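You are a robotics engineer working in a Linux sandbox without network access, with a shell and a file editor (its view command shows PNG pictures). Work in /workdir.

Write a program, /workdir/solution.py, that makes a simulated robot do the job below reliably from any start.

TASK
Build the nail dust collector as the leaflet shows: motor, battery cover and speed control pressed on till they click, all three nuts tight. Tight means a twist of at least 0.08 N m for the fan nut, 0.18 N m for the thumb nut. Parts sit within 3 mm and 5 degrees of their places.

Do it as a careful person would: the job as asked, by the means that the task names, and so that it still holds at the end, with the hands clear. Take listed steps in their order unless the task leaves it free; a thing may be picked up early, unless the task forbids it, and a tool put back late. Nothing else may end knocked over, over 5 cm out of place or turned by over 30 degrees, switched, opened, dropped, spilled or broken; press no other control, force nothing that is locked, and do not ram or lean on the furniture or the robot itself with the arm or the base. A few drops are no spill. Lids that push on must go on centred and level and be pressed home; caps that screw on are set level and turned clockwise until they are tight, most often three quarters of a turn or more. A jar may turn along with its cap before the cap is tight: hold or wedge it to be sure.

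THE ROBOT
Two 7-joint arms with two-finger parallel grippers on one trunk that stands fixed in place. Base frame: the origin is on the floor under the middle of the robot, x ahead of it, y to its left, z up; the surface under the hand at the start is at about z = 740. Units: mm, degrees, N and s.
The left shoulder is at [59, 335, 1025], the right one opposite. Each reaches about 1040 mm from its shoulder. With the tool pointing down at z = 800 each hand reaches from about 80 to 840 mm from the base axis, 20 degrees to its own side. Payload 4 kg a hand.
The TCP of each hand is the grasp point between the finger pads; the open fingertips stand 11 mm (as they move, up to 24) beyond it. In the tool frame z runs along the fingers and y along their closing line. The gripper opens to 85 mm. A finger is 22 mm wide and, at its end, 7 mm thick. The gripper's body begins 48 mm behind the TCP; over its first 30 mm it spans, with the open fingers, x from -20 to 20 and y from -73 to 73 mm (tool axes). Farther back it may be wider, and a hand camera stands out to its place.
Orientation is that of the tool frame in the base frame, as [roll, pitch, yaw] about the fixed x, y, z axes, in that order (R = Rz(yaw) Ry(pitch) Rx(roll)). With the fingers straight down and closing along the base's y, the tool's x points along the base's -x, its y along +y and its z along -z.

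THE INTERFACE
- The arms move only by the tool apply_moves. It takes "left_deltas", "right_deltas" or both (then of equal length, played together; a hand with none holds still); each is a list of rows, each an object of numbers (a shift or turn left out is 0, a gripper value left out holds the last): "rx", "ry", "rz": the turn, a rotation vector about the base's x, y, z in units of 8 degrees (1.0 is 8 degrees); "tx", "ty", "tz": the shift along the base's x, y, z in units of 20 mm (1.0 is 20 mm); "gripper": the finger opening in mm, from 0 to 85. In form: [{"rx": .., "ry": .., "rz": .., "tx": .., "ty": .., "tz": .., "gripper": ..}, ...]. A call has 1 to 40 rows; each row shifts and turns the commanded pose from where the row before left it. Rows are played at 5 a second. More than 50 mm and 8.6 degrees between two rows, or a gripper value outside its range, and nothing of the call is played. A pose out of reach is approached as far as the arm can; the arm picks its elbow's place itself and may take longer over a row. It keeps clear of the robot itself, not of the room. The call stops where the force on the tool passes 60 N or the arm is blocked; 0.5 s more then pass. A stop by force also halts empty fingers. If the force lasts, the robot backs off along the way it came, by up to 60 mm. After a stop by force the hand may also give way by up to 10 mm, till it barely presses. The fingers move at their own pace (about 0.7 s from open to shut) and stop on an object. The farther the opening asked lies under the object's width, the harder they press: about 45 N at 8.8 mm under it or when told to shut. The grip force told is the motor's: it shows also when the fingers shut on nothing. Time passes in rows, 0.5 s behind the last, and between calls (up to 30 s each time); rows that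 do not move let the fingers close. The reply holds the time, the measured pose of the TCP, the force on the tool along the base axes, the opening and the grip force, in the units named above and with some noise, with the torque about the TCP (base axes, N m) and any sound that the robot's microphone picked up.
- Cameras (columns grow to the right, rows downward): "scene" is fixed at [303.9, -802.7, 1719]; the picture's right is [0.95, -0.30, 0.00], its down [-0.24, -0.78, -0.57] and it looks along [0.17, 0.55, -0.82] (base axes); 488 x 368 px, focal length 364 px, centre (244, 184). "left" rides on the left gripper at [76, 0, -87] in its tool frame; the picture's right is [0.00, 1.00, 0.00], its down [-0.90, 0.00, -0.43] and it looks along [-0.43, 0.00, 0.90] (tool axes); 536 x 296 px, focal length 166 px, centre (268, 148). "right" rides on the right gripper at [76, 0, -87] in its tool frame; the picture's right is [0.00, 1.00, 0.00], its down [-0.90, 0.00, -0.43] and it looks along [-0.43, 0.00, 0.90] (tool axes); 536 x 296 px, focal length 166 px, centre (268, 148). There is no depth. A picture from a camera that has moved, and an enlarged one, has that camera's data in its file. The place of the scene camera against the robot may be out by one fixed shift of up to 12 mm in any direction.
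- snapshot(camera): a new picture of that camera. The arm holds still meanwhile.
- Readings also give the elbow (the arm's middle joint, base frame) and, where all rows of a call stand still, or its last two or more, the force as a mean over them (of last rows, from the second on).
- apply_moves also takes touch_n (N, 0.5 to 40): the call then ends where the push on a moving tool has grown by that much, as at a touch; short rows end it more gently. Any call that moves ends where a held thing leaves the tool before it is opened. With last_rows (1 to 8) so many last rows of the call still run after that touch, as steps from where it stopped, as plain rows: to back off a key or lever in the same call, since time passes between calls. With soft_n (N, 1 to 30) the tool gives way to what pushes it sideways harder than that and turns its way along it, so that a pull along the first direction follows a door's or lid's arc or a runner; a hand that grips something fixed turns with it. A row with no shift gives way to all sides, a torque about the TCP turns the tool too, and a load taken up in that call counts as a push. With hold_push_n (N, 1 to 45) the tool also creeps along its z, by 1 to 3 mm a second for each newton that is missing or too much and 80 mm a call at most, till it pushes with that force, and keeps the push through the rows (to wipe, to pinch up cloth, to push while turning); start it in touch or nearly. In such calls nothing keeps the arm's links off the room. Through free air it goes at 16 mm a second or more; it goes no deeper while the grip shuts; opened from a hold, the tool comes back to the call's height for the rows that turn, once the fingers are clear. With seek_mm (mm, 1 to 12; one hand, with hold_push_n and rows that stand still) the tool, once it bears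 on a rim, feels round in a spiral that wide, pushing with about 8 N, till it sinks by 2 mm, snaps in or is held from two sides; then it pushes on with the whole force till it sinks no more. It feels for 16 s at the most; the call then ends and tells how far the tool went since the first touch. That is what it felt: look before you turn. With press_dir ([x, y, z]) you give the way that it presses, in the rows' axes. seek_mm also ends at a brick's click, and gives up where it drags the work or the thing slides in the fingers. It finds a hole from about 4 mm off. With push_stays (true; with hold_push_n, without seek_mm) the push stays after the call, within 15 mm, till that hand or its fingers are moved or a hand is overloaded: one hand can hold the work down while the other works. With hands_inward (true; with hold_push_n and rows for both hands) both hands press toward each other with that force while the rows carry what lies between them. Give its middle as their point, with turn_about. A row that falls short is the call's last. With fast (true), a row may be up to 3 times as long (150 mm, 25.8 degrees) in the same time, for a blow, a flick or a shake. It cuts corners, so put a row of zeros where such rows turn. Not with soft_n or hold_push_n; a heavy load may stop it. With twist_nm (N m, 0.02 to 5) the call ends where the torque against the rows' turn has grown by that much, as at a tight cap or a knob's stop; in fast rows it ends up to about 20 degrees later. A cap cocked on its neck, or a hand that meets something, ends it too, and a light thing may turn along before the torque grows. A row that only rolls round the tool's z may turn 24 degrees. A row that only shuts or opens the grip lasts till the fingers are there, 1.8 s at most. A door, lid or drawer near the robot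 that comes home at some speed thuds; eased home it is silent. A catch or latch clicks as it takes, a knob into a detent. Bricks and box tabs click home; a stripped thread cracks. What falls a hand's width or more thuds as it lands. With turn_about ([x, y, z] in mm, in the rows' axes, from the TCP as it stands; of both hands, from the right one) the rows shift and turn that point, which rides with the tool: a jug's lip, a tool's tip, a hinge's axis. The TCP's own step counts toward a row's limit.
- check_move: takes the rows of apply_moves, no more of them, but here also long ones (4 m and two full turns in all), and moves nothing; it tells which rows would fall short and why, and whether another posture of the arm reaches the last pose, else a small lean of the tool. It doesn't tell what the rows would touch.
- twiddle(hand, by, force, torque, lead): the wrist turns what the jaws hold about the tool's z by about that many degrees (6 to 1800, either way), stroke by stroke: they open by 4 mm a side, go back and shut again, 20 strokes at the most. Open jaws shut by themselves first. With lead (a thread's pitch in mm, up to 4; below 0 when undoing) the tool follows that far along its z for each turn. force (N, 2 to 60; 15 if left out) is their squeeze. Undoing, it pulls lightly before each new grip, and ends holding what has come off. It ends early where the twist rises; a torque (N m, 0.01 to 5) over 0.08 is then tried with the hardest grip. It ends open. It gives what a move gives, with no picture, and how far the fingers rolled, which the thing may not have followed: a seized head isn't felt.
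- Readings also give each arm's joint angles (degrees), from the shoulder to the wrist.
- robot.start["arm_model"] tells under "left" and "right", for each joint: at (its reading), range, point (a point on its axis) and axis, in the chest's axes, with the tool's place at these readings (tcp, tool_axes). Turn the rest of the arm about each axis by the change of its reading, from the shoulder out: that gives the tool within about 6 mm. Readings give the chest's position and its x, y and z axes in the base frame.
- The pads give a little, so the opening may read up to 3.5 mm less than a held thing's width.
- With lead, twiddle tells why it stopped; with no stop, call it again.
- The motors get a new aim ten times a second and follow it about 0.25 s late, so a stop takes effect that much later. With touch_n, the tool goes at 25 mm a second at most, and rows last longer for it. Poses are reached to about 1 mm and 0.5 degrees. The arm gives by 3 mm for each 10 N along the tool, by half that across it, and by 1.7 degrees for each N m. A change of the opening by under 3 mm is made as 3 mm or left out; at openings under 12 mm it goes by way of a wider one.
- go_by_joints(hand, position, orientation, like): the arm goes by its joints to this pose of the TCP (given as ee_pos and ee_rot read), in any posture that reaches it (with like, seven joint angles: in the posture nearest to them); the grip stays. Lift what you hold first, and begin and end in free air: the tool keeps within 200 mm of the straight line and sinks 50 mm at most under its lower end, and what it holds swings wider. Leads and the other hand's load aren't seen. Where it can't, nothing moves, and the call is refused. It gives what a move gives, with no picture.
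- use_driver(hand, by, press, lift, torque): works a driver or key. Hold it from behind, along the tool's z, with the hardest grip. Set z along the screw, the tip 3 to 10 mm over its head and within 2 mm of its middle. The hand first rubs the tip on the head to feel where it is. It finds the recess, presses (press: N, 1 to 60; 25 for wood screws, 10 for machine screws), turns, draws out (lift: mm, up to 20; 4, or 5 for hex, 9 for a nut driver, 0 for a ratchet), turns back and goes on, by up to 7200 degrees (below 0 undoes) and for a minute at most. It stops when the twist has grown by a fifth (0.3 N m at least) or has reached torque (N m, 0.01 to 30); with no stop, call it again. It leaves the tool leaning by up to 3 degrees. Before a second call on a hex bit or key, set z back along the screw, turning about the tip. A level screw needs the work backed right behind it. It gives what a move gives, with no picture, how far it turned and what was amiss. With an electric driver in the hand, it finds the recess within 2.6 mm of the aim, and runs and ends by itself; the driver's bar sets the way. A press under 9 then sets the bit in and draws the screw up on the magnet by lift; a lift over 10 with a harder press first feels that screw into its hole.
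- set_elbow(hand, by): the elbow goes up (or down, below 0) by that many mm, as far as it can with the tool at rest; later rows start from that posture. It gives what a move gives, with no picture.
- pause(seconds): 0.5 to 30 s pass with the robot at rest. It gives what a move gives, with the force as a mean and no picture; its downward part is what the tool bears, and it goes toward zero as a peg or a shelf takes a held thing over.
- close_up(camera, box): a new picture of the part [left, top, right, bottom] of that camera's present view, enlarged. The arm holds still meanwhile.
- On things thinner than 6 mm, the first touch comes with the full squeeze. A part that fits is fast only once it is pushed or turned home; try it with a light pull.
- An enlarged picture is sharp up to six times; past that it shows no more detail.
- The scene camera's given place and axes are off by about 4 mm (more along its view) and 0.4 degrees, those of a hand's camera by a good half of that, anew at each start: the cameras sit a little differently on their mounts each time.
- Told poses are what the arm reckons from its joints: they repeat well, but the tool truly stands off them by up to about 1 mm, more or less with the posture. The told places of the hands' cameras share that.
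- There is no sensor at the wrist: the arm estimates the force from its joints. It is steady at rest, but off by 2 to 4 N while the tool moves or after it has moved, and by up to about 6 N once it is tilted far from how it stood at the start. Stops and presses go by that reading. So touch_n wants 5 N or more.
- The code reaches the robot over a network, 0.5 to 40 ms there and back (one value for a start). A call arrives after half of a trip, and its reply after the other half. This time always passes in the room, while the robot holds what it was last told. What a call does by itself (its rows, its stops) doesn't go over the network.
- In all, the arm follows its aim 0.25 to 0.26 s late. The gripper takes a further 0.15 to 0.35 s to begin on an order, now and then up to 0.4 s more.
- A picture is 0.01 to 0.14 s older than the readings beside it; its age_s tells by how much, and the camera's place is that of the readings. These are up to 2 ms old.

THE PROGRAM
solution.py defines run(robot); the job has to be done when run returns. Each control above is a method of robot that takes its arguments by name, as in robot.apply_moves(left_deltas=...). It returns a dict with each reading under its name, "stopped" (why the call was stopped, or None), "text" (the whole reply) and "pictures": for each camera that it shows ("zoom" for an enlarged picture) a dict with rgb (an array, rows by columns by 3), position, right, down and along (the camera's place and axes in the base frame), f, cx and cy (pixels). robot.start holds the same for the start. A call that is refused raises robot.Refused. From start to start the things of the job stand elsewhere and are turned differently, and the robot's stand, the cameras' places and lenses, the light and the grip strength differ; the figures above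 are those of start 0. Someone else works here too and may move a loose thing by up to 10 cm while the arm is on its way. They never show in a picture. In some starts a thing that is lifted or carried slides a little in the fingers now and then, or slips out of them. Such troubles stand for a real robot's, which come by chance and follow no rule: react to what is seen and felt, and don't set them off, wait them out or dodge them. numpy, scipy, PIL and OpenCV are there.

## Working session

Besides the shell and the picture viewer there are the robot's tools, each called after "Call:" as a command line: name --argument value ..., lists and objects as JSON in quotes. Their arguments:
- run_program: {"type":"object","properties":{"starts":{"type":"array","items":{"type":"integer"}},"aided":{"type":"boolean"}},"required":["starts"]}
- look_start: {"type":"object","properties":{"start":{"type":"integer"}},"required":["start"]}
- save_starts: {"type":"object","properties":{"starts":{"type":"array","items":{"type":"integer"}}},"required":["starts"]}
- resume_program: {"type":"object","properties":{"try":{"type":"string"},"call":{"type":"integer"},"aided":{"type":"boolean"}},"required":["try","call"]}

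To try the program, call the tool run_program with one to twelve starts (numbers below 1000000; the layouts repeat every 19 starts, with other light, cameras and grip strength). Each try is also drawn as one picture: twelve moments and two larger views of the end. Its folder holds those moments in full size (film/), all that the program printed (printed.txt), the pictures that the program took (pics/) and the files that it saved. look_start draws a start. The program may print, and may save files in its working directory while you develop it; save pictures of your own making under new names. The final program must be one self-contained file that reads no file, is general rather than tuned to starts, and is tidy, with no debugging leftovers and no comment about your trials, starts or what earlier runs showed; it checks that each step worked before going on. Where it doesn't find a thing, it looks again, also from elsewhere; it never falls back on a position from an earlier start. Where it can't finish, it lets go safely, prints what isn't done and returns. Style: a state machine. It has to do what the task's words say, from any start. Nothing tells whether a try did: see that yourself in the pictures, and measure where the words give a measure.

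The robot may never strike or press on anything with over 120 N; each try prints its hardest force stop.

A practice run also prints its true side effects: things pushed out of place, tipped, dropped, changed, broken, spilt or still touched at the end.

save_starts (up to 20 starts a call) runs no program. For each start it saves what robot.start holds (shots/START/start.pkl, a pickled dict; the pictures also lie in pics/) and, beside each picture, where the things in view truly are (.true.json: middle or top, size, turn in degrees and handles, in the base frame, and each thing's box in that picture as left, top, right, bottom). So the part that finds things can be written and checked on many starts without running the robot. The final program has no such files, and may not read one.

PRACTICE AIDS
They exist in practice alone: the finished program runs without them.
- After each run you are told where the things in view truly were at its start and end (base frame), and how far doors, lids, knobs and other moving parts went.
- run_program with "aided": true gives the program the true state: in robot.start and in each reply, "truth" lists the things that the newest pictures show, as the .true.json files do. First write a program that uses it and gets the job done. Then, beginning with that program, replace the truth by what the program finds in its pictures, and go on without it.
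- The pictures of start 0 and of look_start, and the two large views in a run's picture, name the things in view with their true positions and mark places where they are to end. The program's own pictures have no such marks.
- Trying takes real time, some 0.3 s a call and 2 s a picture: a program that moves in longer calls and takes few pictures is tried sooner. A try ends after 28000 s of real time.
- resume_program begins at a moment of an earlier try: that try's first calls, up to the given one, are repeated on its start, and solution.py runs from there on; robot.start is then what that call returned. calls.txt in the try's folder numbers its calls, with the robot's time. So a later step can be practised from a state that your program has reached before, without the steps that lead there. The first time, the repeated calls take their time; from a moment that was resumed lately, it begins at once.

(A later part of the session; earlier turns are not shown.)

Call:
run_program --starts '[96,97,98,99,100,101,102,103,104,105]' --aided false

```text
start 96: the program ran to its end; ended at 1425 s after 925 calls; force stops 0; side effects: none; picture: runs/055_start96/film.png
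truly, at the start (base frame, mm): fan wheel middle [425.0, 405.0, 748.0], turned -82.0 degrees; battery middle [719.0, 70.0, 772.0], turned -153.0 degrees; battery middle [711.0, -77.0, 772.0], turned -80.0 degrees; battery middle [792.0, -299.0, 772.0], turned -118.0 degrees; pleated filter middle [503.0, -155.0, 752.0], turned -76.0 degrees; pleated filter middle [438.0, -274.0, 752.0], turned -109.0 degrees; top grille middle [651.0, 314.0, 748.0], turned -175.0 degrees; wrist pad middle [561.0, -433.0, 755.0], turned 177.0 degrees; fan motor middle [550.0, 464.0, 758.0], turned 37.0 degrees; fan nut middle [423.0, 43.0, 746.0], turned 26.0 degrees; battery cover middle [723.0, -283.0, 756.0], turned -31.0 degrees; speed control middle [441.0, 244.0, 748.0], turned 53.0 degrees; thumb nut middle [435.0, 301.0, 746.0], turned 27.0 degrees; thumb nut middle [373.0, -89.0, 746.0], turned -9.0 degrees; collector housing middle [565.0, 49.0, 788.0], turned -90.0 degrees; battery rack middle [655.0, -160.0, 751.0], turned -90.0 degrees
truly, at the end (base frame, mm): fan wheel middle [588.0, 83.0, 773.0], turned -151.0 degrees; battery middle [609.0, -41.0, 777.0], turned -100.0 degrees; battery middle [586.0, -40.0, 777.0], turned -121.0 degrees; pleated filter middle [589.0, 118.0, 809.0], turned -91.0 degrees; pleated filter middle [587.0, 49.0, 809.0], turned -91.0 degrees; top grille middle [589.0, 83.0, 831.0], turned 89.0 degrees; wrist pad middle [487.0, 85.0, 807.0], turned -91.0 degrees; fan motor middle [588.0, 83.0, 768.0], turned -124.0 degrees; fan nut middle [588.0, 83.0, 787.0], turned 105.0 degrees; battery cover middle [609.0, -41.0, 799.0], turned -92.0 degrees; speed control middle [538.0, -40.0, 790.0], turned -8.0 degrees; thumb nut middle [586.0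, 5.0, 832.0], turned 106.0 degrees; thumb nut middle [590.0, 161.0, 832.0], turned 146.0 degrees
the fan motor is in
the fan wheel is in
the fan motor has come loose
the fan motor has come loose
the fan motor has come loose
the fan motor has come loose
the fan motor has come loose
the fan nut is in
the battery is in
the battery is in
the battery is in
the battery cover is in
the speed control is in
the filter is in
the filter is in
the grille is in
the thumb nut is in
the thumb nut is in
the wrist pad is in
The dust collector is built.

start 97: the program ran to its end; ended at 1422 s after 890 calls; force stops 0; side effects: none; picture: runs/055_start97/film.png
truly, at the start (base frame, mm): fan wheel middle [317.0, 454.0, 748.0], turned 98.0 degrees; battery middle [618.0, 143.0, 772.0], turned 164.0 degrees; battery middle [490.0, -115.0, 772.0], turned -91.0 degrees; battery middle [614.0, -171.0, 772.0], turned 54.0 degrees; pleated filter middle [368.0, -154.0, 752.0], turned -103.0 degrees; pleated filter middle [325.0, -284.0, 752.0], turned -110.0 degrees; top grille middle [585.0, 348.0, 748.0], turned 89.0 degrees; wrist pad middle [550.0, -374.0, 755.0], turned 118.0 degrees; fan motor middle [454.0, 439.0, 758.0], turned 15.0 degrees; fan nut middle [410.0, 208.0, 746.0], turned -77.0 degrees; battery cover middle [430.0, -384.0, 756.0], turned -89.0 degrees; speed control middle [263.0, -38.0, 748.0], turned 142.0 degrees; thumb nut middle [288.0, 124.0, 746.0], turned -83.0 degrees; thumb nut middle [304.0, 37.0, 746.0], turned -141.0 degrees; collector housing middle [465.0, 49.0, 788.0], turned -90.0 degrees; battery rack middle [555.0, -160.0, 751.0], turned -90.0 degrees
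truly, at the end (base frame, mm): fan wheel middle [489.0, 85.0, 773.0], turned 5.0 degrees; battery middle [512.0, -40.0, 777.0], turned 179.0 degrees; battery middle [536.0, -40.0, 777.0], turned -77.0 degrees; battery middle [488.0, -39.0, 777.0], turned 38.0 degrees; pleated filter middle [490.0, 119.0, 808.0], turned -91.0 degrees; pleated filter middle [488.0, 50.0, 809.0], turned -91.0 degrees; top grille middle [489.0, 86.0, 831.0], turned -91.0 degrees; wrist pad middle [388.0, 86.0, 807.0], turned -91.0 degrees; fan motor middle [489.0, 85.0, 768.0], turned -47.0 degrees; fan nut middle [489.0, 85.0, 787.0], turned 94.0 degrees; battery cover middle [512.0, -40.0, 799.0], turned -90.0 degrees; speed control middle [441.0, -39.0, 790.0], turned 74.0 degrees; thumb nut middle [488.0, 7.0, 832.0], turned 27.0 degrees; thumb nut middle [490.0, 163.0, 832.0], turned -46.0 degrees
the fan motor is in
the fan wheel is in
the fan nut is in
the battery is in
the battery is in
the battery is in
the battery cover is in
grasp: the speed control was not where it had been seen
the speed control is in
the filter is in
the filter is in
the grille is in
the thumb nut is in
the thumb nut is in
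the wrist pad is in
The dust collector is built.

start 98: the program ran to its end; ended at 1339 s after 860 calls; force stops 0; side effects: none; picture: runs/055_start98/film.png
truly, at the start (base frame, mm): fan wheel middle [377.0, 382.0, 748.0], turned -32.0 degrees; battery middle [379.0, -35.0, 772.0], turned 166.0 degrees; battery middle [679.0, 99.0, 772.0], turned -27.0 degrees; battery middle [637.0, -140.0, 772.0], turned -168.0 degrees; pleated filter middle [366.0, -208.0, 752.0], turned 84.0 degrees; pleated filter middle [445.0, -335.0, 752.0], turned -97.0 degrees; top grille middle [589.0, 277.0, 748.0], turned -70.0 degrees; wrist pad middle [575.0, -515.0, 755.0], turned 17.0 degrees; fan motor middle [325.0, -54.0, 758.0], turned -31.0 degrees; fan nut middle [323.0, -121.0, 746.0], turned 65.0 degrees; battery cover middle [624.0, -391.0, 756.0], turned -46.0 degrees; speed control middle [367.0, 28.0, 748.0], turned -46.0 degrees; thumb nut middle [273.0, -116.0, 746.0], turned -99.0 degrees; thumb nut middle [399.0, 157.0, 746.0], turned 69.0 degrees; collector housing middle [515.0, -1.0, 788.0], turned -90.0 degrees; battery rack middle [628.0, -210.0, 751.0], turned -88.0 degrees
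truly, at the end (base frame, mm): fan wheel middle [541.0, 35.0, 773.0], turned -90.0 degrees; battery middle [587.0, -90.0, 777.0], turned -180.0 degrees; battery middle [540.0, -89.0, 777.0], turned -12.0 degrees; battery middle [564.0, -89.0, 777.0], turned -139.0 degrees; pleated filter middle [541.0, 0.0, 809.0], turned 89.0 degrees; pleated filter middle [540.0, 69.0, 809.0], turned -91.0 degrees; top grille middle [541.0, 34.0, 831.0], turned -90.0 degrees; wrist pad middle [439.0, 35.0, 807.0], turned 90.0 degrees; battery cover middle [564.0, -89.0, 799.0], turned -90.0 degrees; speed control middle [493.0, -89.0, 790.0], turned -61.0 degrees; thumb nut middle [540.0, -43.0, 832.0], turned 11.0 degrees; thumb nut middle [541.0, 113.0, 832.0], turned -173.0 degrees
the fan motor is in
the fan wheel is in
the fan nut is in
the battery is in
the battery is in
the battery is in
the battery cover is in
the speed control is in
the filter is in
the filter is in
the grille is in
the thumb nut is in
the thumb nut is in
the wrist pad is in
The dust collector is built.

start 99: the program ran to its end; ended at 1738 s after 1053 calls; force stops 0; side effects: none; picture: runs/055_start99/film.png
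truly, at the start (base frame, mm): fan wheel middle [457.0, 165.0, 748.0], turned 153.0 degrees; battery middle [680.0, -474.0, 772.0], turned 121.0 degrees; battery middle [479.0, -270.0, 772.0], turned -107.0 degrees; battery middle [741.0, -112.0, 772.0], turned -154.0 degrees; pleated filter middle [596.0, -451.0, 752.0], turned 172.0 degrees; pleated filter middle [460.0, -484.0, 752.0], turned 179.0 degrees; top grille middle [664.0, 182.0, 748.0], turned 4.0 degrees; wrist pad middle [602.0, -623.0, 755.0], turned 66.0 degrees; fan motor middle [771.0, -52.0, 758.0], turned -109.0 degrees; fan nut middle [468.0, -70.0, 746.0], turned 109.0 degrees; battery cover middle [764.0, -503.0, 756.0], turned 89.0 degrees; speed control middle [424.0, -273.0, 748.0], turned -47.0 degrees; thumb nut middle [631.0, -345.0, 746.0], turned -101.0 degrees; thumb nut middle [418.0, -82.0, 746.0], turned -175.0 degrees; collector housing middle [615.0, -151.0, 788.0], turned -90.0 degrees
truly, at the end (base frame, mm): fan wheel middle [636.0, -118.0, 772.0], turned 104.0 degrees; battery middle [684.0, -242.0, 777.0], turned 151.0 degrees; battery middle [661.0, -241.0, 777.0], turned -122.0 degrees; pleated filter middle [638.0, -82.0, 809.0], turned -90.0 degrees; pleated filter middle [637.0, -152.0, 809.0], turned -91.0 degrees; top grille middle [637.0, -116.0, 831.0], turned 89.0 degrees; wrist pad middle [536.0, -117.0, 807.0], turned -90.0 degrees; fan motor middle [637.0, -117.0, 768.0], turned 38.0 degrees; fan nut middle [637.0, -117.0, 787.0], turned -134.0 degrees; battery cover middle [660.0, -241.0, 799.0], turned 90.0 degrees; speed control middle [589.0, -241.0, 790.0], turned -63.0 degrees; thumb nut middle [638.0, -39.0, 832.0], turned 37.0 degrees; thumb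 nut middle [636.0, -195.0, 832.0], turned -83.0 degrees
grasp: the fan motor was not where it had been seen
carry: the part slipped out of the fingers
the fan motor is in
the fan wheel is in
the fan motor has come loose
the fan motor has come loose
the fan nut is in
the battery is in
the battery is in
the battery is in
the battery cover is in
the speed control is in
carry: the part slipped out of the fingers
the filter has slid in the fingers
the filter is in
the filter has slid in the fingers
the filter is in
the grille is in
the thumb nut is in
the thumb nut is in
the wrist pad is in
The dust collector is built.

start 100: the program ran to its end; ended at 2028 s after 1347 calls; force stops 0; side effects: dc nut on the floor; picture: runs/055_start100/film.png
truly, at the start (base frame, mm): fan wheel middle [502.0, 266.0, 748.0], turned -104.0 degrees; battery middle [899.0, -393.0, 772.0], turned 5.0 degrees; battery middle [423.0, -340.0, 772.0], turned -178.0 degrees; battery middle [754.0, -142.0, 772.0], turned 30.0 degrees; pleated filter middle [536.0, -355.0, 752.0], turned -98.0 degrees; pleated filter middle [555.0, -460.0, 752.0], turned -88.0 degrees; top grille middle [688.0, 143.0, 748.0], turned -111.0 degrees; wrist pad middle [563.0, -541.0, 755.0], turned 2.0 degrees; fan motor middle [768.0, -81.0, 758.0], turned 59.0 degrees; fan nut middle [478.0, -122.0, 746.0], turned 3.0 degrees; battery cover middle [608.0, -625.0, 756.0], turned 88.0 degrees; speed control middle [465.0, -188.0, 748.0], turned -24.0 degrees; thumb nut middle [430.0, 40.0, 746.0], turned -63.0 degrees; thumb nut middle [427.0, -401.0, 746.0], turned -140.0 degrees; collector housing middle [615.0, -151.0, 788.0], turned -90.0 degrees; battery rack middle [705.0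, -360.0, 751.0], turned -90.0 degrees
truly, at the end (base frame, mm): fan wheel middle [639.0, -118.0, 772.0], turned -143.0 degrees; battery middle [637.0, -241.0, 777.0], turned -15.0 degrees; battery middle [661.0, -241.0, 777.0], turned 51.0 degrees; pleated filter middle [637.0, -151.0, 809.0], turned -91.0 degrees; pleated filter middle [640.0, -83.0, 809.0], turned 89.0 degrees; top grille middle [639.0, -117.0, 831.0], turned -91.0 degrees; wrist pad middle [563.0, -541.0, 755.0], turned 2.0 degrees; fan nut middle [639.0, -117.0, 787.0], turned 154.0 degrees; battery cover middle [661.0, -241.0, 799.0], turned 89.0 degrees; speed control middle [590.0, -240.0, 790.0], turned -39.0 degrees; thumb nut middle [640.0, -39.0, 832.0], turned 31.0 degrees
the fan motor is in
the fan wheel is in
the fan nut is in
the battery is in
the battery is in
the battery is in
the battery cover is in
the speed control is in
the filter is in
the filter is in
the grille is in
the thumb nut is in
carry: the part slipped out of the fingers
examine: what seemed to be the thumb nut could not be made out
examine: what seemed to be the thumb nut could not be made out
examine: what seemed to be the thumb nut could not be made out
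examine: what seemed to be the thumb nut could not be made out
examine: what seemed to be the thumb nut could not be made out
examine: what seemed to be the thumb nut could not be made out
examine: what seemed to be the thumb nut could not be made out
examine: what seemed to be the thumb nut could not be made out
examine: what seemed to be the thumb nut could not be made out
examine: what seemed to be the thumb nut could not be made out
examine: what seemed to be the thumb nut could not be made out
examine: what seemed to be the thumb nut could not be made out
examine: what seemed to be the thumb nut could not be made out
Not done: thumb nut, wrist pad (what seemed to be the thumb nut could not be made out).

start 101: the program ran to its end; ended at 1475 s after 928 calls; force stops 0; side effects: none; picture: runs/055_start101/film.png
truly, at the start (base frame, mm): fan wheel middle [386.0, 280.0, 748.0], turned -136.0 degrees; battery middle [615.0, -491.0, 772.0], turned 0.0 degrees; battery middle [433.0, -164.0, 772.0], turned 102.0 degrees; battery middle [694.0, -124.0, 772.0], turned -7.0 degrees; pleated filter middle [538.0, -293.0, 752.0], turned -86.0 degrees; pleated filter middle [360.0, -333.0, 752.0], turned 176.0 degrees; top grille middle [604.0, 158.0, 748.0], turned -163.0 degrees; wrist pad middle [428.0, -498.0, 755.0], turned 38.0 degrees; fan motor middle [435.0, 108.0, 758.0], turned -139.0 degrees; fan nut middle [360.0, 27.0, 746.0], turned -4.0 degrees; battery cover middle [739.0, -561.0, 756.0], turned -136.0 degrees; speed control middle [367.0, 149.0, 748.0], turned 50.0 degrees; thumb nut middle [391.0, -102.0, 746.0], turned -158.0 degrees; thumb nut middle [433.0, -352.0, 746.0], turned -40.0 degrees; collector housing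 middle [565.0, -101.0, 788.0], turned -90.0 degrees; battery rack middle [655.0, -310.0, 751.0], turned -90.0 degrees
truly, at the end (base frame, mm): fan wheel middle [590.0, -66.0, 773.0], turned -178.0 degrees; battery middle [613.0, -189.0, 777.0], turned 72.0 degrees; battery middle [590.0, -190.0, 777.0], turned -9.0 degrees; pleated filter middle [589.0, -31.0, 809.0], turned -90.0 degrees; pleated filter middle [589.0, -101.0, 809.0], turned -90.0 degrees; top grille middle [589.0, -65.0, 831.0], turned 90.0 degrees; wrist pad middle [489.0, -66.0, 807.0], turned 90.0 degrees; fan motor middle [589.0, -66.0, 768.0], turned 167.0 degrees; fan nut middle [589.0, -66.0, 787.0], turned 113.0 degrees; battery cover middle [614.0, -190.0, 799.0], turned -90.0 degrees; speed control middle [543.0, -190.0, 790.0], turned -9.0 degrees; thumb nut middle [589.0, 12.0, 832.0], turned -68.0 degrees; thumb nut middle [590.0, -144.0, 832.0], turned 106.0 degrees
grasp: the fan motor was not where it had been seen
the fan motor is in
the fan wheel is in
the fan nut is in
the battery is in
the battery is in
the battery is in
the battery cover is in
the speed control is in
the filter is in
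the filter is in
the grille is in
carry: the part slipped out of the fingers
the thumb nut is in
the thumb nut is in
the wrist pad is in
The dust collector is built.

start 102: the program ran to its end; ended at 1632 s after 1020 calls; force stops 0; side effects: none; picture: runs/055_start102/film.png
truly, at the start (base frame, mm): fan wheel middle [457.0, 352.0, 748.0], turned 109.0 degrees; battery middle [703.0, -149.0, 772.0], turned -11.0 degrees; battery middle [756.0, -105.0, 772.0], turned 128.0 degrees; battery middle [579.0, -367.0, 772.0], turned -47.0 degrees; pleated filter middle [490.0, -181.0, 752.0], turned -94.0 degrees; pleated filter middle [465.0, -300.0, 752.0], turned -84.0 degrees; top grille middle [654.0, 312.0, 748.0], turned 0.0 degrees; wrist pad middle [807.0, -372.0, 755.0], turned 27.0 degrees; fan motor middle [450.0, 223.0, 758.0], turned 46.0 degrees; fan nut middle [407.0, 124.0, 746.0], turned -34.0 degrees; battery cover middle [598.0, -293.0, 756.0], turned -178.0 degrees; speed control middle [392.0, -91.0, 748.0], turned -140.0 degrees; thumb nut middle [390.0, 59.0, 746.0], turned -113.0 degrees; thumb nut middle [450.0, -375.0, 746.0], turned 52.0 degrees; collector housing middle [565.0, -1.0, 788.0], turned -90.0 degrees; battery rack middle [655.0, -210.0, 751.0], turned -90.0 degrees
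truly, at the end (base frame, mm): fan wheel middle [590.0, 37.0, 773.0], turned -80.0 degrees; battery middle [638.0, -87.0, 777.0], turned 4.0 degrees; battery middle [590.0, -87.0, 777.0], turned 82.0 degrees; battery middle [613.0, -87.0, 777.0], turned -47.0 degrees; pleated filter middle [590.0, 72.0, 809.0], turned -90.0 degrees; pleated filter middle [590.0, 2.0, 809.0], turned 90.0 degrees; top grille middle [591.0, 37.0, 831.0], turned -90.0 degrees; wrist pad middle [489.0, 37.0, 807.0], turned 90.0 degrees; fan motor middle [590.0, 37.0, 768.0], turned 164.0 degrees; fan nut middle [590.0, 37.0, 787.0], turned -53.0 degrees; battery cover middle [614.0, -87.0, 799.0], turned 90.0 degrees; speed control middle [543.0, -87.0, 790.0], turned -169.0 degrees; thumb nut middle [590.0, 115.0, 832.0], turned 6.0 degrees; thumb nut middle [590.0, -41.0, 832.0], turned -156.0 degrees
the fan motor is in
the fan wheel is in
the fan motor has come loose
the fan motor has come loose
the fan motor has come loose
the fan motor has come loose
the fan nut is in
the battery is in
the battery is in
carry: the part slipped out of the fingers
the battery is in
the battery cover is in
the speed control is in
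the filter has slid in the fingers
the filter is in
the filter is in
the grille is in
the thumb nut is in
the thumb nut is in
the wrist pad is in
The dust collector is built.

start 103: the program ran to its end; ended at 654 s after 300 calls; force stops 0; side effects: none; picture: runs/055_start103/film.png
truly, at the start (base frame, mm): fan wheel middle [408.0, 311.0, 748.0], turned 113.0 degrees; battery middle [683.0, 12.0, 772.0], turned 120.0 degrees; battery middle [681.0, -32.0, 772.0], turned 59.0 degrees; battery middle [352.0, -149.0, 772.0], turned -55.0 degrees; pleated filter middle [457.0, -146.0, 752.0], turned -63.0 degrees; pleated filter middle [462.0, -278.0, 752.0], turned -95.0 degrees; top grille middle [599.0, 314.0, 748.0], turned 99.0 degrees; wrist pad middle [423.0, -418.0, 755.0], turned -93.0 degrees; fan motor middle [334.0, -8.0, 758.0], turned -1.0 degrees; fan nut middle [313.0, 62.0, 746.0], turned 24.0 degrees; battery cover middle [609.0, -292.0, 756.0], turned -61.0 degrees; speed control middle [300.0, -105.0, 748.0], turned 153.0 degrees; thumb nut middle [303.0, 325.0, 746.0], turned -175.0 degrees; thumb nut middle [345.0, 137.0, 746.0], turned -153.0 degrees; collector housing middle [515.0, 49.0, 788.0], turned -90.0 degrees; battery rack middle [605.0, -160.0, 751.0], turned -90.0 degrees
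truly, at the end (base frame, mm): fan wheel middle [408.0, 311.0, 748.0], turned 113.0 degrees; battery middle [683.0, 12.0, 772.0], turned 120.0 degrees; battery middle [681.0, -32.0, 772.0], turned 59.0 degrees; battery middle [352.0, -149.0, 772.0], turned -55.0 degrees; pleated filter middle [457.0, -146.0, 752.0], turned -63.0 degrees; pleated filter middle [462.0, -278.0, 752.0], turned -95.0 degrees; top grille middle [599.0, 314.0, 748.0], turned 99.0 degrees; wrist pad middle [423.0, -418.0, 755.0], turned -93.0 degrees; fan motor middle [334.0, -8.0, 758.0], turned -1.0 degrees; fan nut middle [313.0, 62.0, 746.0], turned 24.0 degrees; battery cover middle [609.0, -292.0, 756.0], turned -61.0 degrees; speed control middle [300.0, -105.0, 748.0], turned 153.0 degrees; thumb nut middle [303.0, 325.0, 746.0], turned -175.0 degrees; thumb nut middle [345.0, 137.0, 746.0], turned -153.0 degrees
Not done: fan motor, fan wheel, fan nut, battery, battery, battery, battery cover, speed control, filter, filter, grille, thumb nut, thumb nut, wrist pad (too many tries).

start 104: the program ran to its end; ended at 1593 s after 975 calls; force stops 0; side effects: none; picture: runs/055_start104/film.png
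truly, at the start (base frame, mm): fan wheel middle [489.0, 194.0, 748.0], turned -109.0 degrees; battery middle [659.0, -296.0, 772.0], turned -110.0 degrees; battery middle [348.0, -132.0, 772.0], turned -178.0 degrees; battery middle [654.0, -338.0, 772.0], turned -37.0 degrees; pleated filter middle [431.0, -357.0, 752.0], turned -91.0 degrees; pleated filter middle [508.0, -483.0, 752.0], turned -97.0 degrees; top grille middle [674.0, 148.0, 748.0], turned 105.0 degrees; wrist pad middle [497.0, -663.0, 755.0], turned 26.0 degrees; fan motor middle [435.0, 20.0, 758.0], turned -92.0 degrees; fan nut middle [319.0, -15.0, 746.0], turned -113.0 degrees; battery cover middle [313.0, -430.0, 756.0], turned 2.0 degrees; speed control middle [316.0, -293.0, 748.0], turned -145.0 degrees; thumb nut middle [307.0, 191.0, 746.0], turned 19.0 degrees; thumb nut middle [377.0, -225.0, 746.0], turned -85.0 degrees; collector housing middle [515.0, -151.0, 788.0], turned -90.0 degrees; battery rack middle [605.0, -360.0, 751.0], turned -90.0 degrees
truly, at the end (base frame, mm): fan wheel middle [537.0, -114.0, 773.0], turned -172.0 degrees; battery middle [588.0, -237.0, 777.0], turned -153.0 degrees; battery middle [540.0, -238.0, 777.0], turned 153.0 degrees; battery middle [564.0, -238.0, 777.0], turned -31.0 degrees; pleated filter middle [537.0, -148.0, 809.0], turned 91.0 degrees; pleated filter middle [537.0, -79.0, 809.0], turned 91.0 degrees; top grille middle [538.0, -114.0, 831.0], turned 91.0 degrees; wrist pad middle [436.0, -116.0, 807.0], turned 91.0 degrees; fan motor middle [537.0, -114.0, 768.0], turned -19.0 degrees; battery cover middle [564.0, -238.0, 799.0], turned -89.0 degrees; thumb nut middle [539.0, -192.0, 832.0], turned 124.0 degrees; thumb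 nut middle [536.0, -36.0, 832.0], turned 23.0 degrees; battery rack middle [605.0, -360.0, 751.0], turned -90.0 degrees
the fan motor is in
the fan wheel is in
the fan motor has come loose
the fan nut is in
the battery is in
the battery has slid in the fingers
the battery is in
the battery is in
grasp: the battery cover was not where it had been seen
the battery cover is in
the speed control is in
carry: the part slipped out of the fingers
carry: the part slipped out of the fingers
the filter has slid in the fingers
the filter is in
the filter is in
the grille is in
the thumb nut is in
the thumb nut is in
the wrist pad is in
The dust collector is built.

start 105: the program ran to its end; ended at 1408 s after 892 calls; force stops 0; side effects: none; picture: runs/055_start105/film.png
truly, at the start (base frame, mm): fan wheel middle [359.0, 191.0, 748.0], turned -157.0 degrees; battery middle [679.0, -313.0, 772.0], turned 179.0 degrees; battery middle [443.0, -527.0, 772.0], turned -154.0 degrees; battery middle [684.0, -189.0, 772.0], turned -107.0 degrees; pleated filter middle [476.0, -351.0, 752.0], turned -98.0 degrees; pleated filter middle [392.0, -452.0, 752.0], turned 96.0 degrees; top grille middle [578.0, 126.0, 748.0], turned -54.0 degrees; wrist pad middle [552.0, -549.0, 755.0], turned -99.0 degrees; fan motor middle [336.0, -28.0, 758.0], turned -132.0 degrees; fan nut middle [352.0, -122.0, 746.0], turned -51.0 degrees; battery cover middle [641.0, -555.0, 756.0], turned -170.0 degrees; speed control middle [325.0, -184.0, 748.0], turned -155.0 degrees; thumb nut middle [411.0, 16.0, 746.0], turned -145.0 degrees; thumb nut middle [322.0, -306.0, 746.0], turned 111.0 degrees; collector housing middle [515.0, -151.0, 788.0], turned -90.0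 degrees; battery rack middle [605.0, -360.0, 751.0], turned -90.0 degrees
truly, at the end (base frame, mm): fan wheel middle [538.0, -116.0, 772.0], turned 153.0 degrees; battery middle [563.0, -240.0, 777.0], turned 179.0 degrees; battery middle [587.0, -240.0, 777.0], turned -106.0 degrees; pleated filter middle [540.0, -81.0, 809.0], turned -90.0 degrees; pleated filter middle [539.0, -150.0, 809.0], turned -90.0 degrees; top grille middle [539.0, -117.0, 831.0], turned -90.0 degrees; wrist pad middle [438.0, -116.0, 807.0], turned 90.0 degrees; fan motor middle [539.0, -116.0, 768.0], turned -153.0 degrees; fan nut middle [539.0, -116.0, 787.0], turned 64.0 degrees; battery cover middle [563.0, -240.0, 799.0], turned -90.0 degrees; speed control middle [492.0, -240.0, 790.0], turned 175.0 degrees; thumb nut middle [540.0, -38.0, 832.0], turned -86.0 degrees; thumb nut middle [539.0, -194.0, 832.0], turned -90.0 degrees; battery rack middle [605.0, -360.0, 751.0], turned -90.0 degrees
the fan motor is in
the fan wheel is in
the fan motor has come loose
the fan motor has come loose
the fan motor has come loose
the fan motor has come loose
the fan motor has come loose
the fan nut is in
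the battery is in
the battery is in
the battery is in
the battery cover is in
the speed control is in
the filter is in
the filter is in
the grille is in
the thumb nut is in
grasp: the thumb nut was not where it had been seen
the thumb nut is in
the wrist pad is in
The dust collector is built.
```

```bash
cd /workdir; cp solution.py v/solution_055.py; ls runs/055_start103 runs/055_start103/pics | head -20; ls runs/055_start103/pics | wc -l; sed -n 60,130p runs/055_start103/calls.txt | cut -c1-150; cat pm.py
```

```text
runs/055_start103:
calls.txt
film
film.png
pics
printed.txt
solution.py

runs/055_start103/pics:
000_left.json
000_left.png
000_right.json
000_right.png
000_scene.json
000_scene.png
006_zoom.json
006_zoom.png
007_zoom.json
007_zoom.png
008_zoom.json
260
60 128.1 s apply_moves
61 128.1 s close_up
62 134.4 s go_by_joints
63 135.5 s apply_moves
64 135.5 s close_up
65 141.8 s go_by_joints
66 142.9 s apply_moves
67 142.9 s close_up
68 151.7 s go_by_joints
69 152.8 s apply_moves
70 152.8 s close_up
71 155.6 s go_by_joints
72 156.7 s apply_moves
73 156.8 s close_up
74 156.8 s close_up
75 156.8 s close_up
76 156.8 s close_up
77 158.4 s apply_moves
78 168.0 s go_by_joints
79 169.1 s apply_moves
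80 169.1 s close_up
81 175.4 s go_by_joints
82 176.5 s apply_moves
83 176.6 s close_up
84 182.8 s go_by_joints
85 183.9 s apply_moves
86 183.9 s close_up
87 192.9 s go_by_joints
88 194.0 s apply_moves
89 194.0 s close_up
90 196.9 s go_by_joints
91 198.0 s apply_moves
92 198.0 s close_up
93 198.0 s close_up
94 198.0 s close_up
95 198.1 s close_up
96 199.7 s apply_moves
97 209.3 s go_by_joints
98 210.4 s apply_moves
99 210.4 s close_up
100 216.8 s go_by_joints
101 217.9 s apply_moves
102 217.9 s close_up
103 224.2 s go_by_joints
104 225.2 s apply_moves
105 225.3 s close_up
106 234.0 s go_by_joints
107 235.1 s apply_moves
108 235.1 s close_up
109 238.1 s go_by_joints
110 239.2 s apply_moves
111 239.2 s close_up
112 239.2 s close_up
113 239.2 s close_up
114 239.2 s close_up
115 240.8 s apply_moves
116 250.4 s go_by_joints
117 251.5 s apply_moves
118 251.5 s close_up
119 257.8 s go_by_joints
120 258.9 s apply_moves
121 258.9 s close_up
122 265.2 s go_by_joints
123 266.3 s apply_moves
124 266.3 s close_up
125 275.1 s go_by_joints
126 276.2 s apply_moves
127 276.2 s close_up
128 279.1 s go_by_joints
129 280.2 s apply_moves
130 280.2 s close_up
import sys, glob, os, json
from PIL import Image, ImageDraw
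d, a, b, cols, sc = sys.argv[1], int(sys.argv[2]), int(sys.argv[3]), int(sys.argv[4]), float(sys.argv[5])
fs = sorted((int(os.path.basename(f).split('_')[0]), f) for f in glob.glob('runs/%s/pics/*zoom.png' % d))
fs = [(n, f) for n, f in fs if a <= n <= b]
w, h = int(536 * sc), int(296 * sc)
M = Image.new('RGB', (cols * w, -(-len(fs) // cols) * h))
for i, (n, f) in enumerate(fs):
    im = Image.open(f).convert('RGB').resize((w, h)); ImageDraw.Draw(im).text((2, 2), str(n), fill=(255, 255, 0))
    M.paste(im, (i % cols * w, i // cols * h))
M.save('v/a.png'); print(M.size, len(fs))
```

```bash
cd /workdir; cat src/e_plan.py
```

```text
# ----------------------------------------------------------------------------
# What is where, and how to move it
# ----------------------------------------------------------------------------

class World:
    """What is known of the things on the table, and how many steps are done."""

    def __init__(self):
        self.known = []
        self.missed = []  # things that were not where they had been
        self.dismissed = []  # seeming things that a close look did not bear out
        self.shunned = []  # spots where a part could not be set down
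        self.lost_at = None
        self.done = 0
        self.calibrated = False
        self.area = None

    @property
    def step(self):
        return STEPS[self.done]

    @property
    def housing(self):
        return self.first(HOUSING)

    @property
    def loose(self):
        return [thing for thing in self.known if thing.kind.width]

    def first(self, kind):
        return next((thing for thing in self.known if thing.kind is kind), None)

    def things(self, but=None):
        """All that is known, with the parts that are built in."""
        steps = STEPS[:self.done] if self.housing else ()
        built = [Thing(step.kind, self.housing.pose @ step.place) for step in steps]
        return [thing for thing in self.known + built if thing is not but]

    def ceiling(self, but=None):
        """A height above all things but the leaflet."""
        tops = [thing.top + 20 for thing in self.loose if thing is not but]
        return float(np.clip(max(tops, default=0), TABLE + 132, TABLE + 175))

    def lacking(self):
        """The kinds of the things that ought to be on the table and are not known, the largest first."""
        parts = [RACK] + [step.kind for step in STEPS[self.done:]] if self.calibrated else []
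        wanted = [HOUSING, LEAFLET] + sorted(parts, key=lambda kind: -kind.shape.radius)
        for thing in self.known:
            wanted.remove(thing.kind)
        return wanted

    def add(self, thing):
        """Notes a thing that was found; a part of a kind that has been missed may have fallen."""
        if thing:
            thing.fallen = thing.in_doubt = any(other.kind is thing.kind for other in self.missed)
            self.known.append(thing)

    def lose(self, thing):
        """Notes that a thing is not where it was thought to be."""
        if thing in self.known:
            self.known.remove(thing)
            self.missed.append(thing)
            self.lost_at = thing.pose.p

    def dismiss(self, thing):
        self.lose(thing)
        self.dismissed.append(thing)

    def review(self, view, held=None):
        """Follows up the known things in a new view."""
        for thing in list(self.known):
            now = thing if thing is held else follow(view, thing, self.things(but=thing))
            if now is not thing:
                self.lose(thing)
                self.add(now)

    def discover(self, views, least_support):
        """Looks in these views for what is lacking; where a thing was dismissed, only a sure match counts."""
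        for kind in self.lacking():
            dismissed = [thing for thing in self.dismissed if thing.kind is kind and least_support < SURE]
            found = detect(views, kind, self.things() + dismissed, least_support)
            self.add(found and found.thing)
        if not self.lacking():
            self.lost_at = None

    def guess(self, views):
        """Takes a patch of colour for the present step's part, if none is known."""
        kind = self.step.kind
        thing = None if self.first(kind) else suspect(views, kind, self.things() + self.dismissed, self.area)
        if thing:
            thing.fallen = thing.in_doubt = True
            self.known.append(thing)

    def free_spots(self, part):
        """Points amid the things' first places, with the room that there is about them but for the part."""
        low, high = self.area.min_bound, self.area.max_bound
        spots = vec(*itertools.product(np.arange(low[0], high[0], 25), np.arange(low[1], high[1], 25)))
        spots = spots[outside(self.area, spots) < -25]
        taken = self.things(but=part) + self.shunned + [t for t in self.missed if t.kind in self.lacking()]
        room = np.linalg.norm(spots[:, None] - np.vstack([t.cloud[:, :2] for t in taken]), axis=2).min(1)
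        inside = [t.shape.distance(t.pose.inverse()(level(spots, TABLE + 1))) < 0 for t in taken]
        room[np.any(inside, 0)] = 0
        return spots, room


class Grasp(Pose):
    """The tool's pose in a part's frame, and the width that the fingers close on."""

    def __init__(self, p, R, width):
        super().__init__(p, R)
        self.width, self.opening = width, round(width + 12)


@dataclass(eq=False)
class Move:
    """One arm takes a part to a goal.

    The goal of a final move is in the housing's frame; any other sets the part
    down where it can be taken better or is out of the way.
    """
    arm: Arm
    part: Thing
    grasp: Grasp
    goal: Pose
    final: bool
    score: float
    placed: bool = False


STROKE = 288.0
LEANS = (0, 8, -8, 16, -16, 24, -24, 30, -30, 36, -36, 42, -42, 48, 54, 60, 65)
# Where a part may be on the finger pads: so far aside of their middle and so far up from their tips.
ON_PAD = vec(*sorted(itertools.product(np.arange(-7.5, 8, 0.5), [0], np.arange(3.5, 9.5, 0.5)),
                     key=lambda spot: 0.1 * abs(spot[0]) - min(spot[2], 11 - abs(spot[0])) - 0.05 * spot[2]))


def over_table(tool, opening):
    """How far the hand could sink before it came too near the table."""
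    cloud = hand_shape(round(opening)).cloud
    return np.min(tool(cloud)[:, 2] - np.where(cloud[:, 2] < -40, 10.0, 1.3)) - TABLE


def room_for(arm, tool, opening, things):
    """The gap that the hand has at this pose; under zero if it cannot be there."""
    if not arm.kinematics.reaches(tool) or over_table(tool, opening) < 0:
        return -math.inf
    if not arm.kinematics.within_reach(tool.at_height(TABLE + 200)):
        return -math.inf
    return Body(hand_shape(opening), tool).gap(things, 14.0)


def in_sight(tool, part, things):
    """Whether the hand's camera sees the part's middle from this pose."""
    point, eye = part.middle[None], tool(CAMERA.p)
    return not any(thing.could_hide(point, eye) and thing.hides(point, eye, 3.0)[0] for thing in things)


def ease(arm, tool):
    """A preference for an elbow that is not folded up, a wrist that is not wound round, and what has not failed."""
    q = next(arm.kinematics.postures(tool))
    failures = sum(2 + 6 * (norm(to_rotvec(tool.R @ R.T)) < 25) for R in arm.failed)
    return -max(q[3] - 115, 0) / 4 - abs(q[4]) / 60 - abs(q[6]) / 100 - failures


def vantages(world, arm, part):
    """Three poses of the open hand, far apart, from which its camera sees the part: aslant, or else from above."""
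    things, centre = world.things(but=part), part.middle
    for offset in (60, -30):
        tools = []
        for turn in range(-120, 121, 20):
            R = tool_down(arm.kinematics.azimuth(centre) + turn)
            tool = Pose(centre + offset * R[:, 0], R).at_height(world.ceiling() + 25)
            tool = arm.kinematics.within_reach(tool, centre)
            if tool and room_for(arm, tool, 85, things) > 10 and in_sight(tool, part, things):
                tools.append(tool)
        if len(tools) > 4:
            return [tools[0], tools[len(tools) // 2], tools[-1]]
    return []


def plan_final(world, arm, part):
    """The best move that takes an upright part straight to its place, or None."""
    if part.pose.tilt > 1:
        return None
    step, kind = world.step, part.kind
    things = world.things(but=part)

    def rated(tool, opening, least):
        room = room_for(arm, tool, opening, things)
        return room + ease(arm, tool) if room >= least else -math.inf

    def taking(grasp):
        tool = part.pose @ grasp
        return rated(tool, grasp.opening, part.least_room) + 6 * in_sight(tool.raised(35), part, things)

    grasps = [Grasp(UP * (kind.tips + fingertip(kind.width)), tool_down(spin), kind.width) for spin in kind.spins]
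    grasp, place = max(grasps, key=taking), world.housing.pose @ step.place
    spins = kind.spins
    if step.screws:
        spins = [arm.kinematics.azimuth(place.p) + STROKE / 2 - (place @ grasp).yaw]
    put, spin = max((rated(place @ upright(0, 0, step.rest, spin) @ grasp, grasp.opening - 6, 0.0), spin)
                    for spin in spins)
    score = taking(grasp) + put / 4
    return Move(arm, part, grasp, step.place @ upright(0, 0, 0, spin), True, score) if score > -math.inf else None


def ways_to_hold(part, moves_left):
    """The holds and leans with which the part can be laid that many moves from standing, the easiest first.

    Each comes as its drawback, the width, the point between the fingers and
    the tool's axes in the part's frame, and the attitude that the part gets.
    The pad does not stand on its end: held at the top, it is left leaning toward its base.
    """
    kind, up, ways = part.kind, part.pose.R[2], []
    spins = np.arange(0, 180, 15) if kind.round and abs(up[2]) > 0.9 else vec(0, 180)
    for rank, (width, axes, point) in enumerate(kind.holds):
        for spin, quarter in itertools.product(spins + heading(up) * kind.round, range(4)):
            hold = upright(0, 0, 0, spin) @ Pose(point, axes)
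            slant, turned = abs(up @ hold.R[:, 1]), rot_y(90 * quarter) @ hold.R.T
            if slant > 0.6 or kind.moves_to_stand(turned) != moves_left:
                continue
            if kind is PAD and abs(turned[2, 0]) > 0.7:
                if turned[2] @ hold.p < 40:
                    continue
                turned = turned @ rot_y(22 * np.sign(turned[2, 0]))
            attitude = resting(kind, turned)
            for side, lean in itertools.product((0, 180), LEANS):
                R = turned.T @ tool_down(side, lean)
                steepest = max(180 - Pose(R=part.pose.R @ R).tilt, abs(lean))
                if steepest < 66:
                    ways.append((steepest / 8 + 10 * slant + 3 * rank, width, hold.p, R, attitude))
    return sorted(ways, key=lambda way: way[0])


def possible_grasps(arm, part, things, moves_left):
    """Those of these ways for which the hand has room, as score, grasp and attitude, the best first."""
    found, alone = [], [Body(part.shape, Pose())]
    for drawback, width, point, R, attitude in ways_to_hold(part, moves_left):
        at_tips, spots = Pose(point - R[:, 2] * fingertip(width), R), ON_PAD
        for tool in (part.pose @ at_tips, attitude @ at_tips):
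            spots = spots[over_table(tool, width) + spots @ tool.R[2] > 0]
        while len(spots):
            grasp = Grasp(at_tips(spots[0]), R, width)
            tool = part.pose @ grasp
            room = room_for(arm, tool, grasp.opening, things)
            if room >= part.least_room and Body(hand_shape(grasp.opening), grasp).gap(alone) > 1.5:
                sight = in_sight(tool.raised(35), part, things)
                found.append((room + ease(arm, tool) + 4 * sight + spots[0, 2] / 3 - drawback, grasp, attitude))
                break
            spots = spots[np.linalg.norm(spots - spots[0], axis=1) > max(part.least_room - room, 2.5)]
        if len(found) == 30:
            break
    return sorted(found, key=lambda option: -option[0])


def plan_set_down(world, arm, part, grasps, onward):
    """The best move that rests the part on a free spot with one of these grasps, or None.

    `onward` rates what can be done with it from there, or gives None.
    """
    if not grasps:
        return None
    things, place = world.things(but=part), (world.housing or part).pose.p
    spots, rooms = world.free_spots(part)
    rooms -= np.linalg.norm(grasps[0][2](part.shape.cloud)[:, :2], axis=1).max()
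    merit = np.minimum(rooms, 70) - 0.05 * (np.linalg.norm(spots - part.pose.p[:2], axis=1)
                                            + np.linalg.norm(spots - place[:2], axis=1))
    moves, tried = [], []
    for index in np.argsort(-merit):
        if rooms[index] < 5 or any(norm(spots[index] - spot) < 40 for spot in tried):
            continue
        tried.append(spots[index])
        options = []
        for (score, grasp, attitude), yaw in itertools.product(grasps[:5], range(0, 360, 30)):
            goal = upright(*spots[index], 0, yaw) @ attitude
            room = room_for(arm, goal @ grasp, grasp.opening, things)
            if room >= 6.0 and arm.kinematics.reaches((goal @ grasp).raised(70)):
                options.append(Move(arm, part, grasp, goal, False, score + room + ease(arm, goal @ grasp)))
        best = max(options, key=lambda move: move.score, default=None)
        prospect = onward(best.goal) if best and Body(part.shape, best.goal).gap(things) > 4 else None
        if prospect is not None:
            best.score += prospect + merit[index] / 10
            moves.append(best)
        if len(moves) == 3:
            break
    return max(moves, key=lambda move: move.score, default=None)


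def plan_righting(world, arms, moves_left, arm, part):
    """Lays the part that many moves from standing, on a spot from where it can go on."""
    things, start = world.things(but=part), part.pose

    def onward(pose):
        part.pose = pose
        if moves_left:
            scores = [way[0] for other in arms for way in possible_grasps(other, part, things, moves_left - 1)]
        else:
            scores = [move.score for other in arms if (move := plan_final(world, other, part))]
        part.pose = start
        return max(scores, default=None)

    if moves_left > part.kind.moves_to_stand(start.R):
        return None
    return plan_set_down(world, arm, part, possible_grasps(arm, part, things, moves_left), onward)


def plan_clearing(world, arms, arm, part):
    """Takes a neighbour that is in the way of the part to a free spot."""
    def onward(pose):
        return 0.0 if norm(pose.p - part.pose.p) > 170 else None

    def grasps_as_it_lies(by, thing, things):
        return possible_grasps(by, thing, things, thing.kind.moves_to_stand(thing.pose.R))

    def free_without(other):
        rest = [thing for thing in world.things(but=part) if thing is not other]
        return any(grasps_as_it_lies(any_arm, part, rest) for any_arm in arms)

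    if free_without(None):
        return None
    for other in sorted(world.loose, key=lambda thing: norm(thing.pose.p - part.pose.p))[1:4]:
        if free_without(other):
            move = plan_set_down(world, arm, other, grasps_as_it_lies(arm, other, world.things(but=other)), onward)
            if move:
                return move
    return None


def plan_move(world, arms, last_arm):
    """The next move for the present step, or None; for want of any other, one in which the hand may graze."""
    parts = [part for part in world.loose if part.kind is world.step.kind]
    plans = (functools.partial(plan_final, world),
             *(functools.partial(plan_righting, world, arms, moves_left) for moves_left in range(3)),
             functools.partial(plan_clearing, world, arms))
    for least_room, plan in itertools.product((2.0, -1.0), plans):
        for part in parts:
            part.least_room = least_room
        moves = [move for move in itertools.starmap(plan, itertools.product(arms, parts)) if move]
        if moves:
            return max(moves, key=lambda move: move.score + 2 * (move.arm is last_arm))
    return None
```

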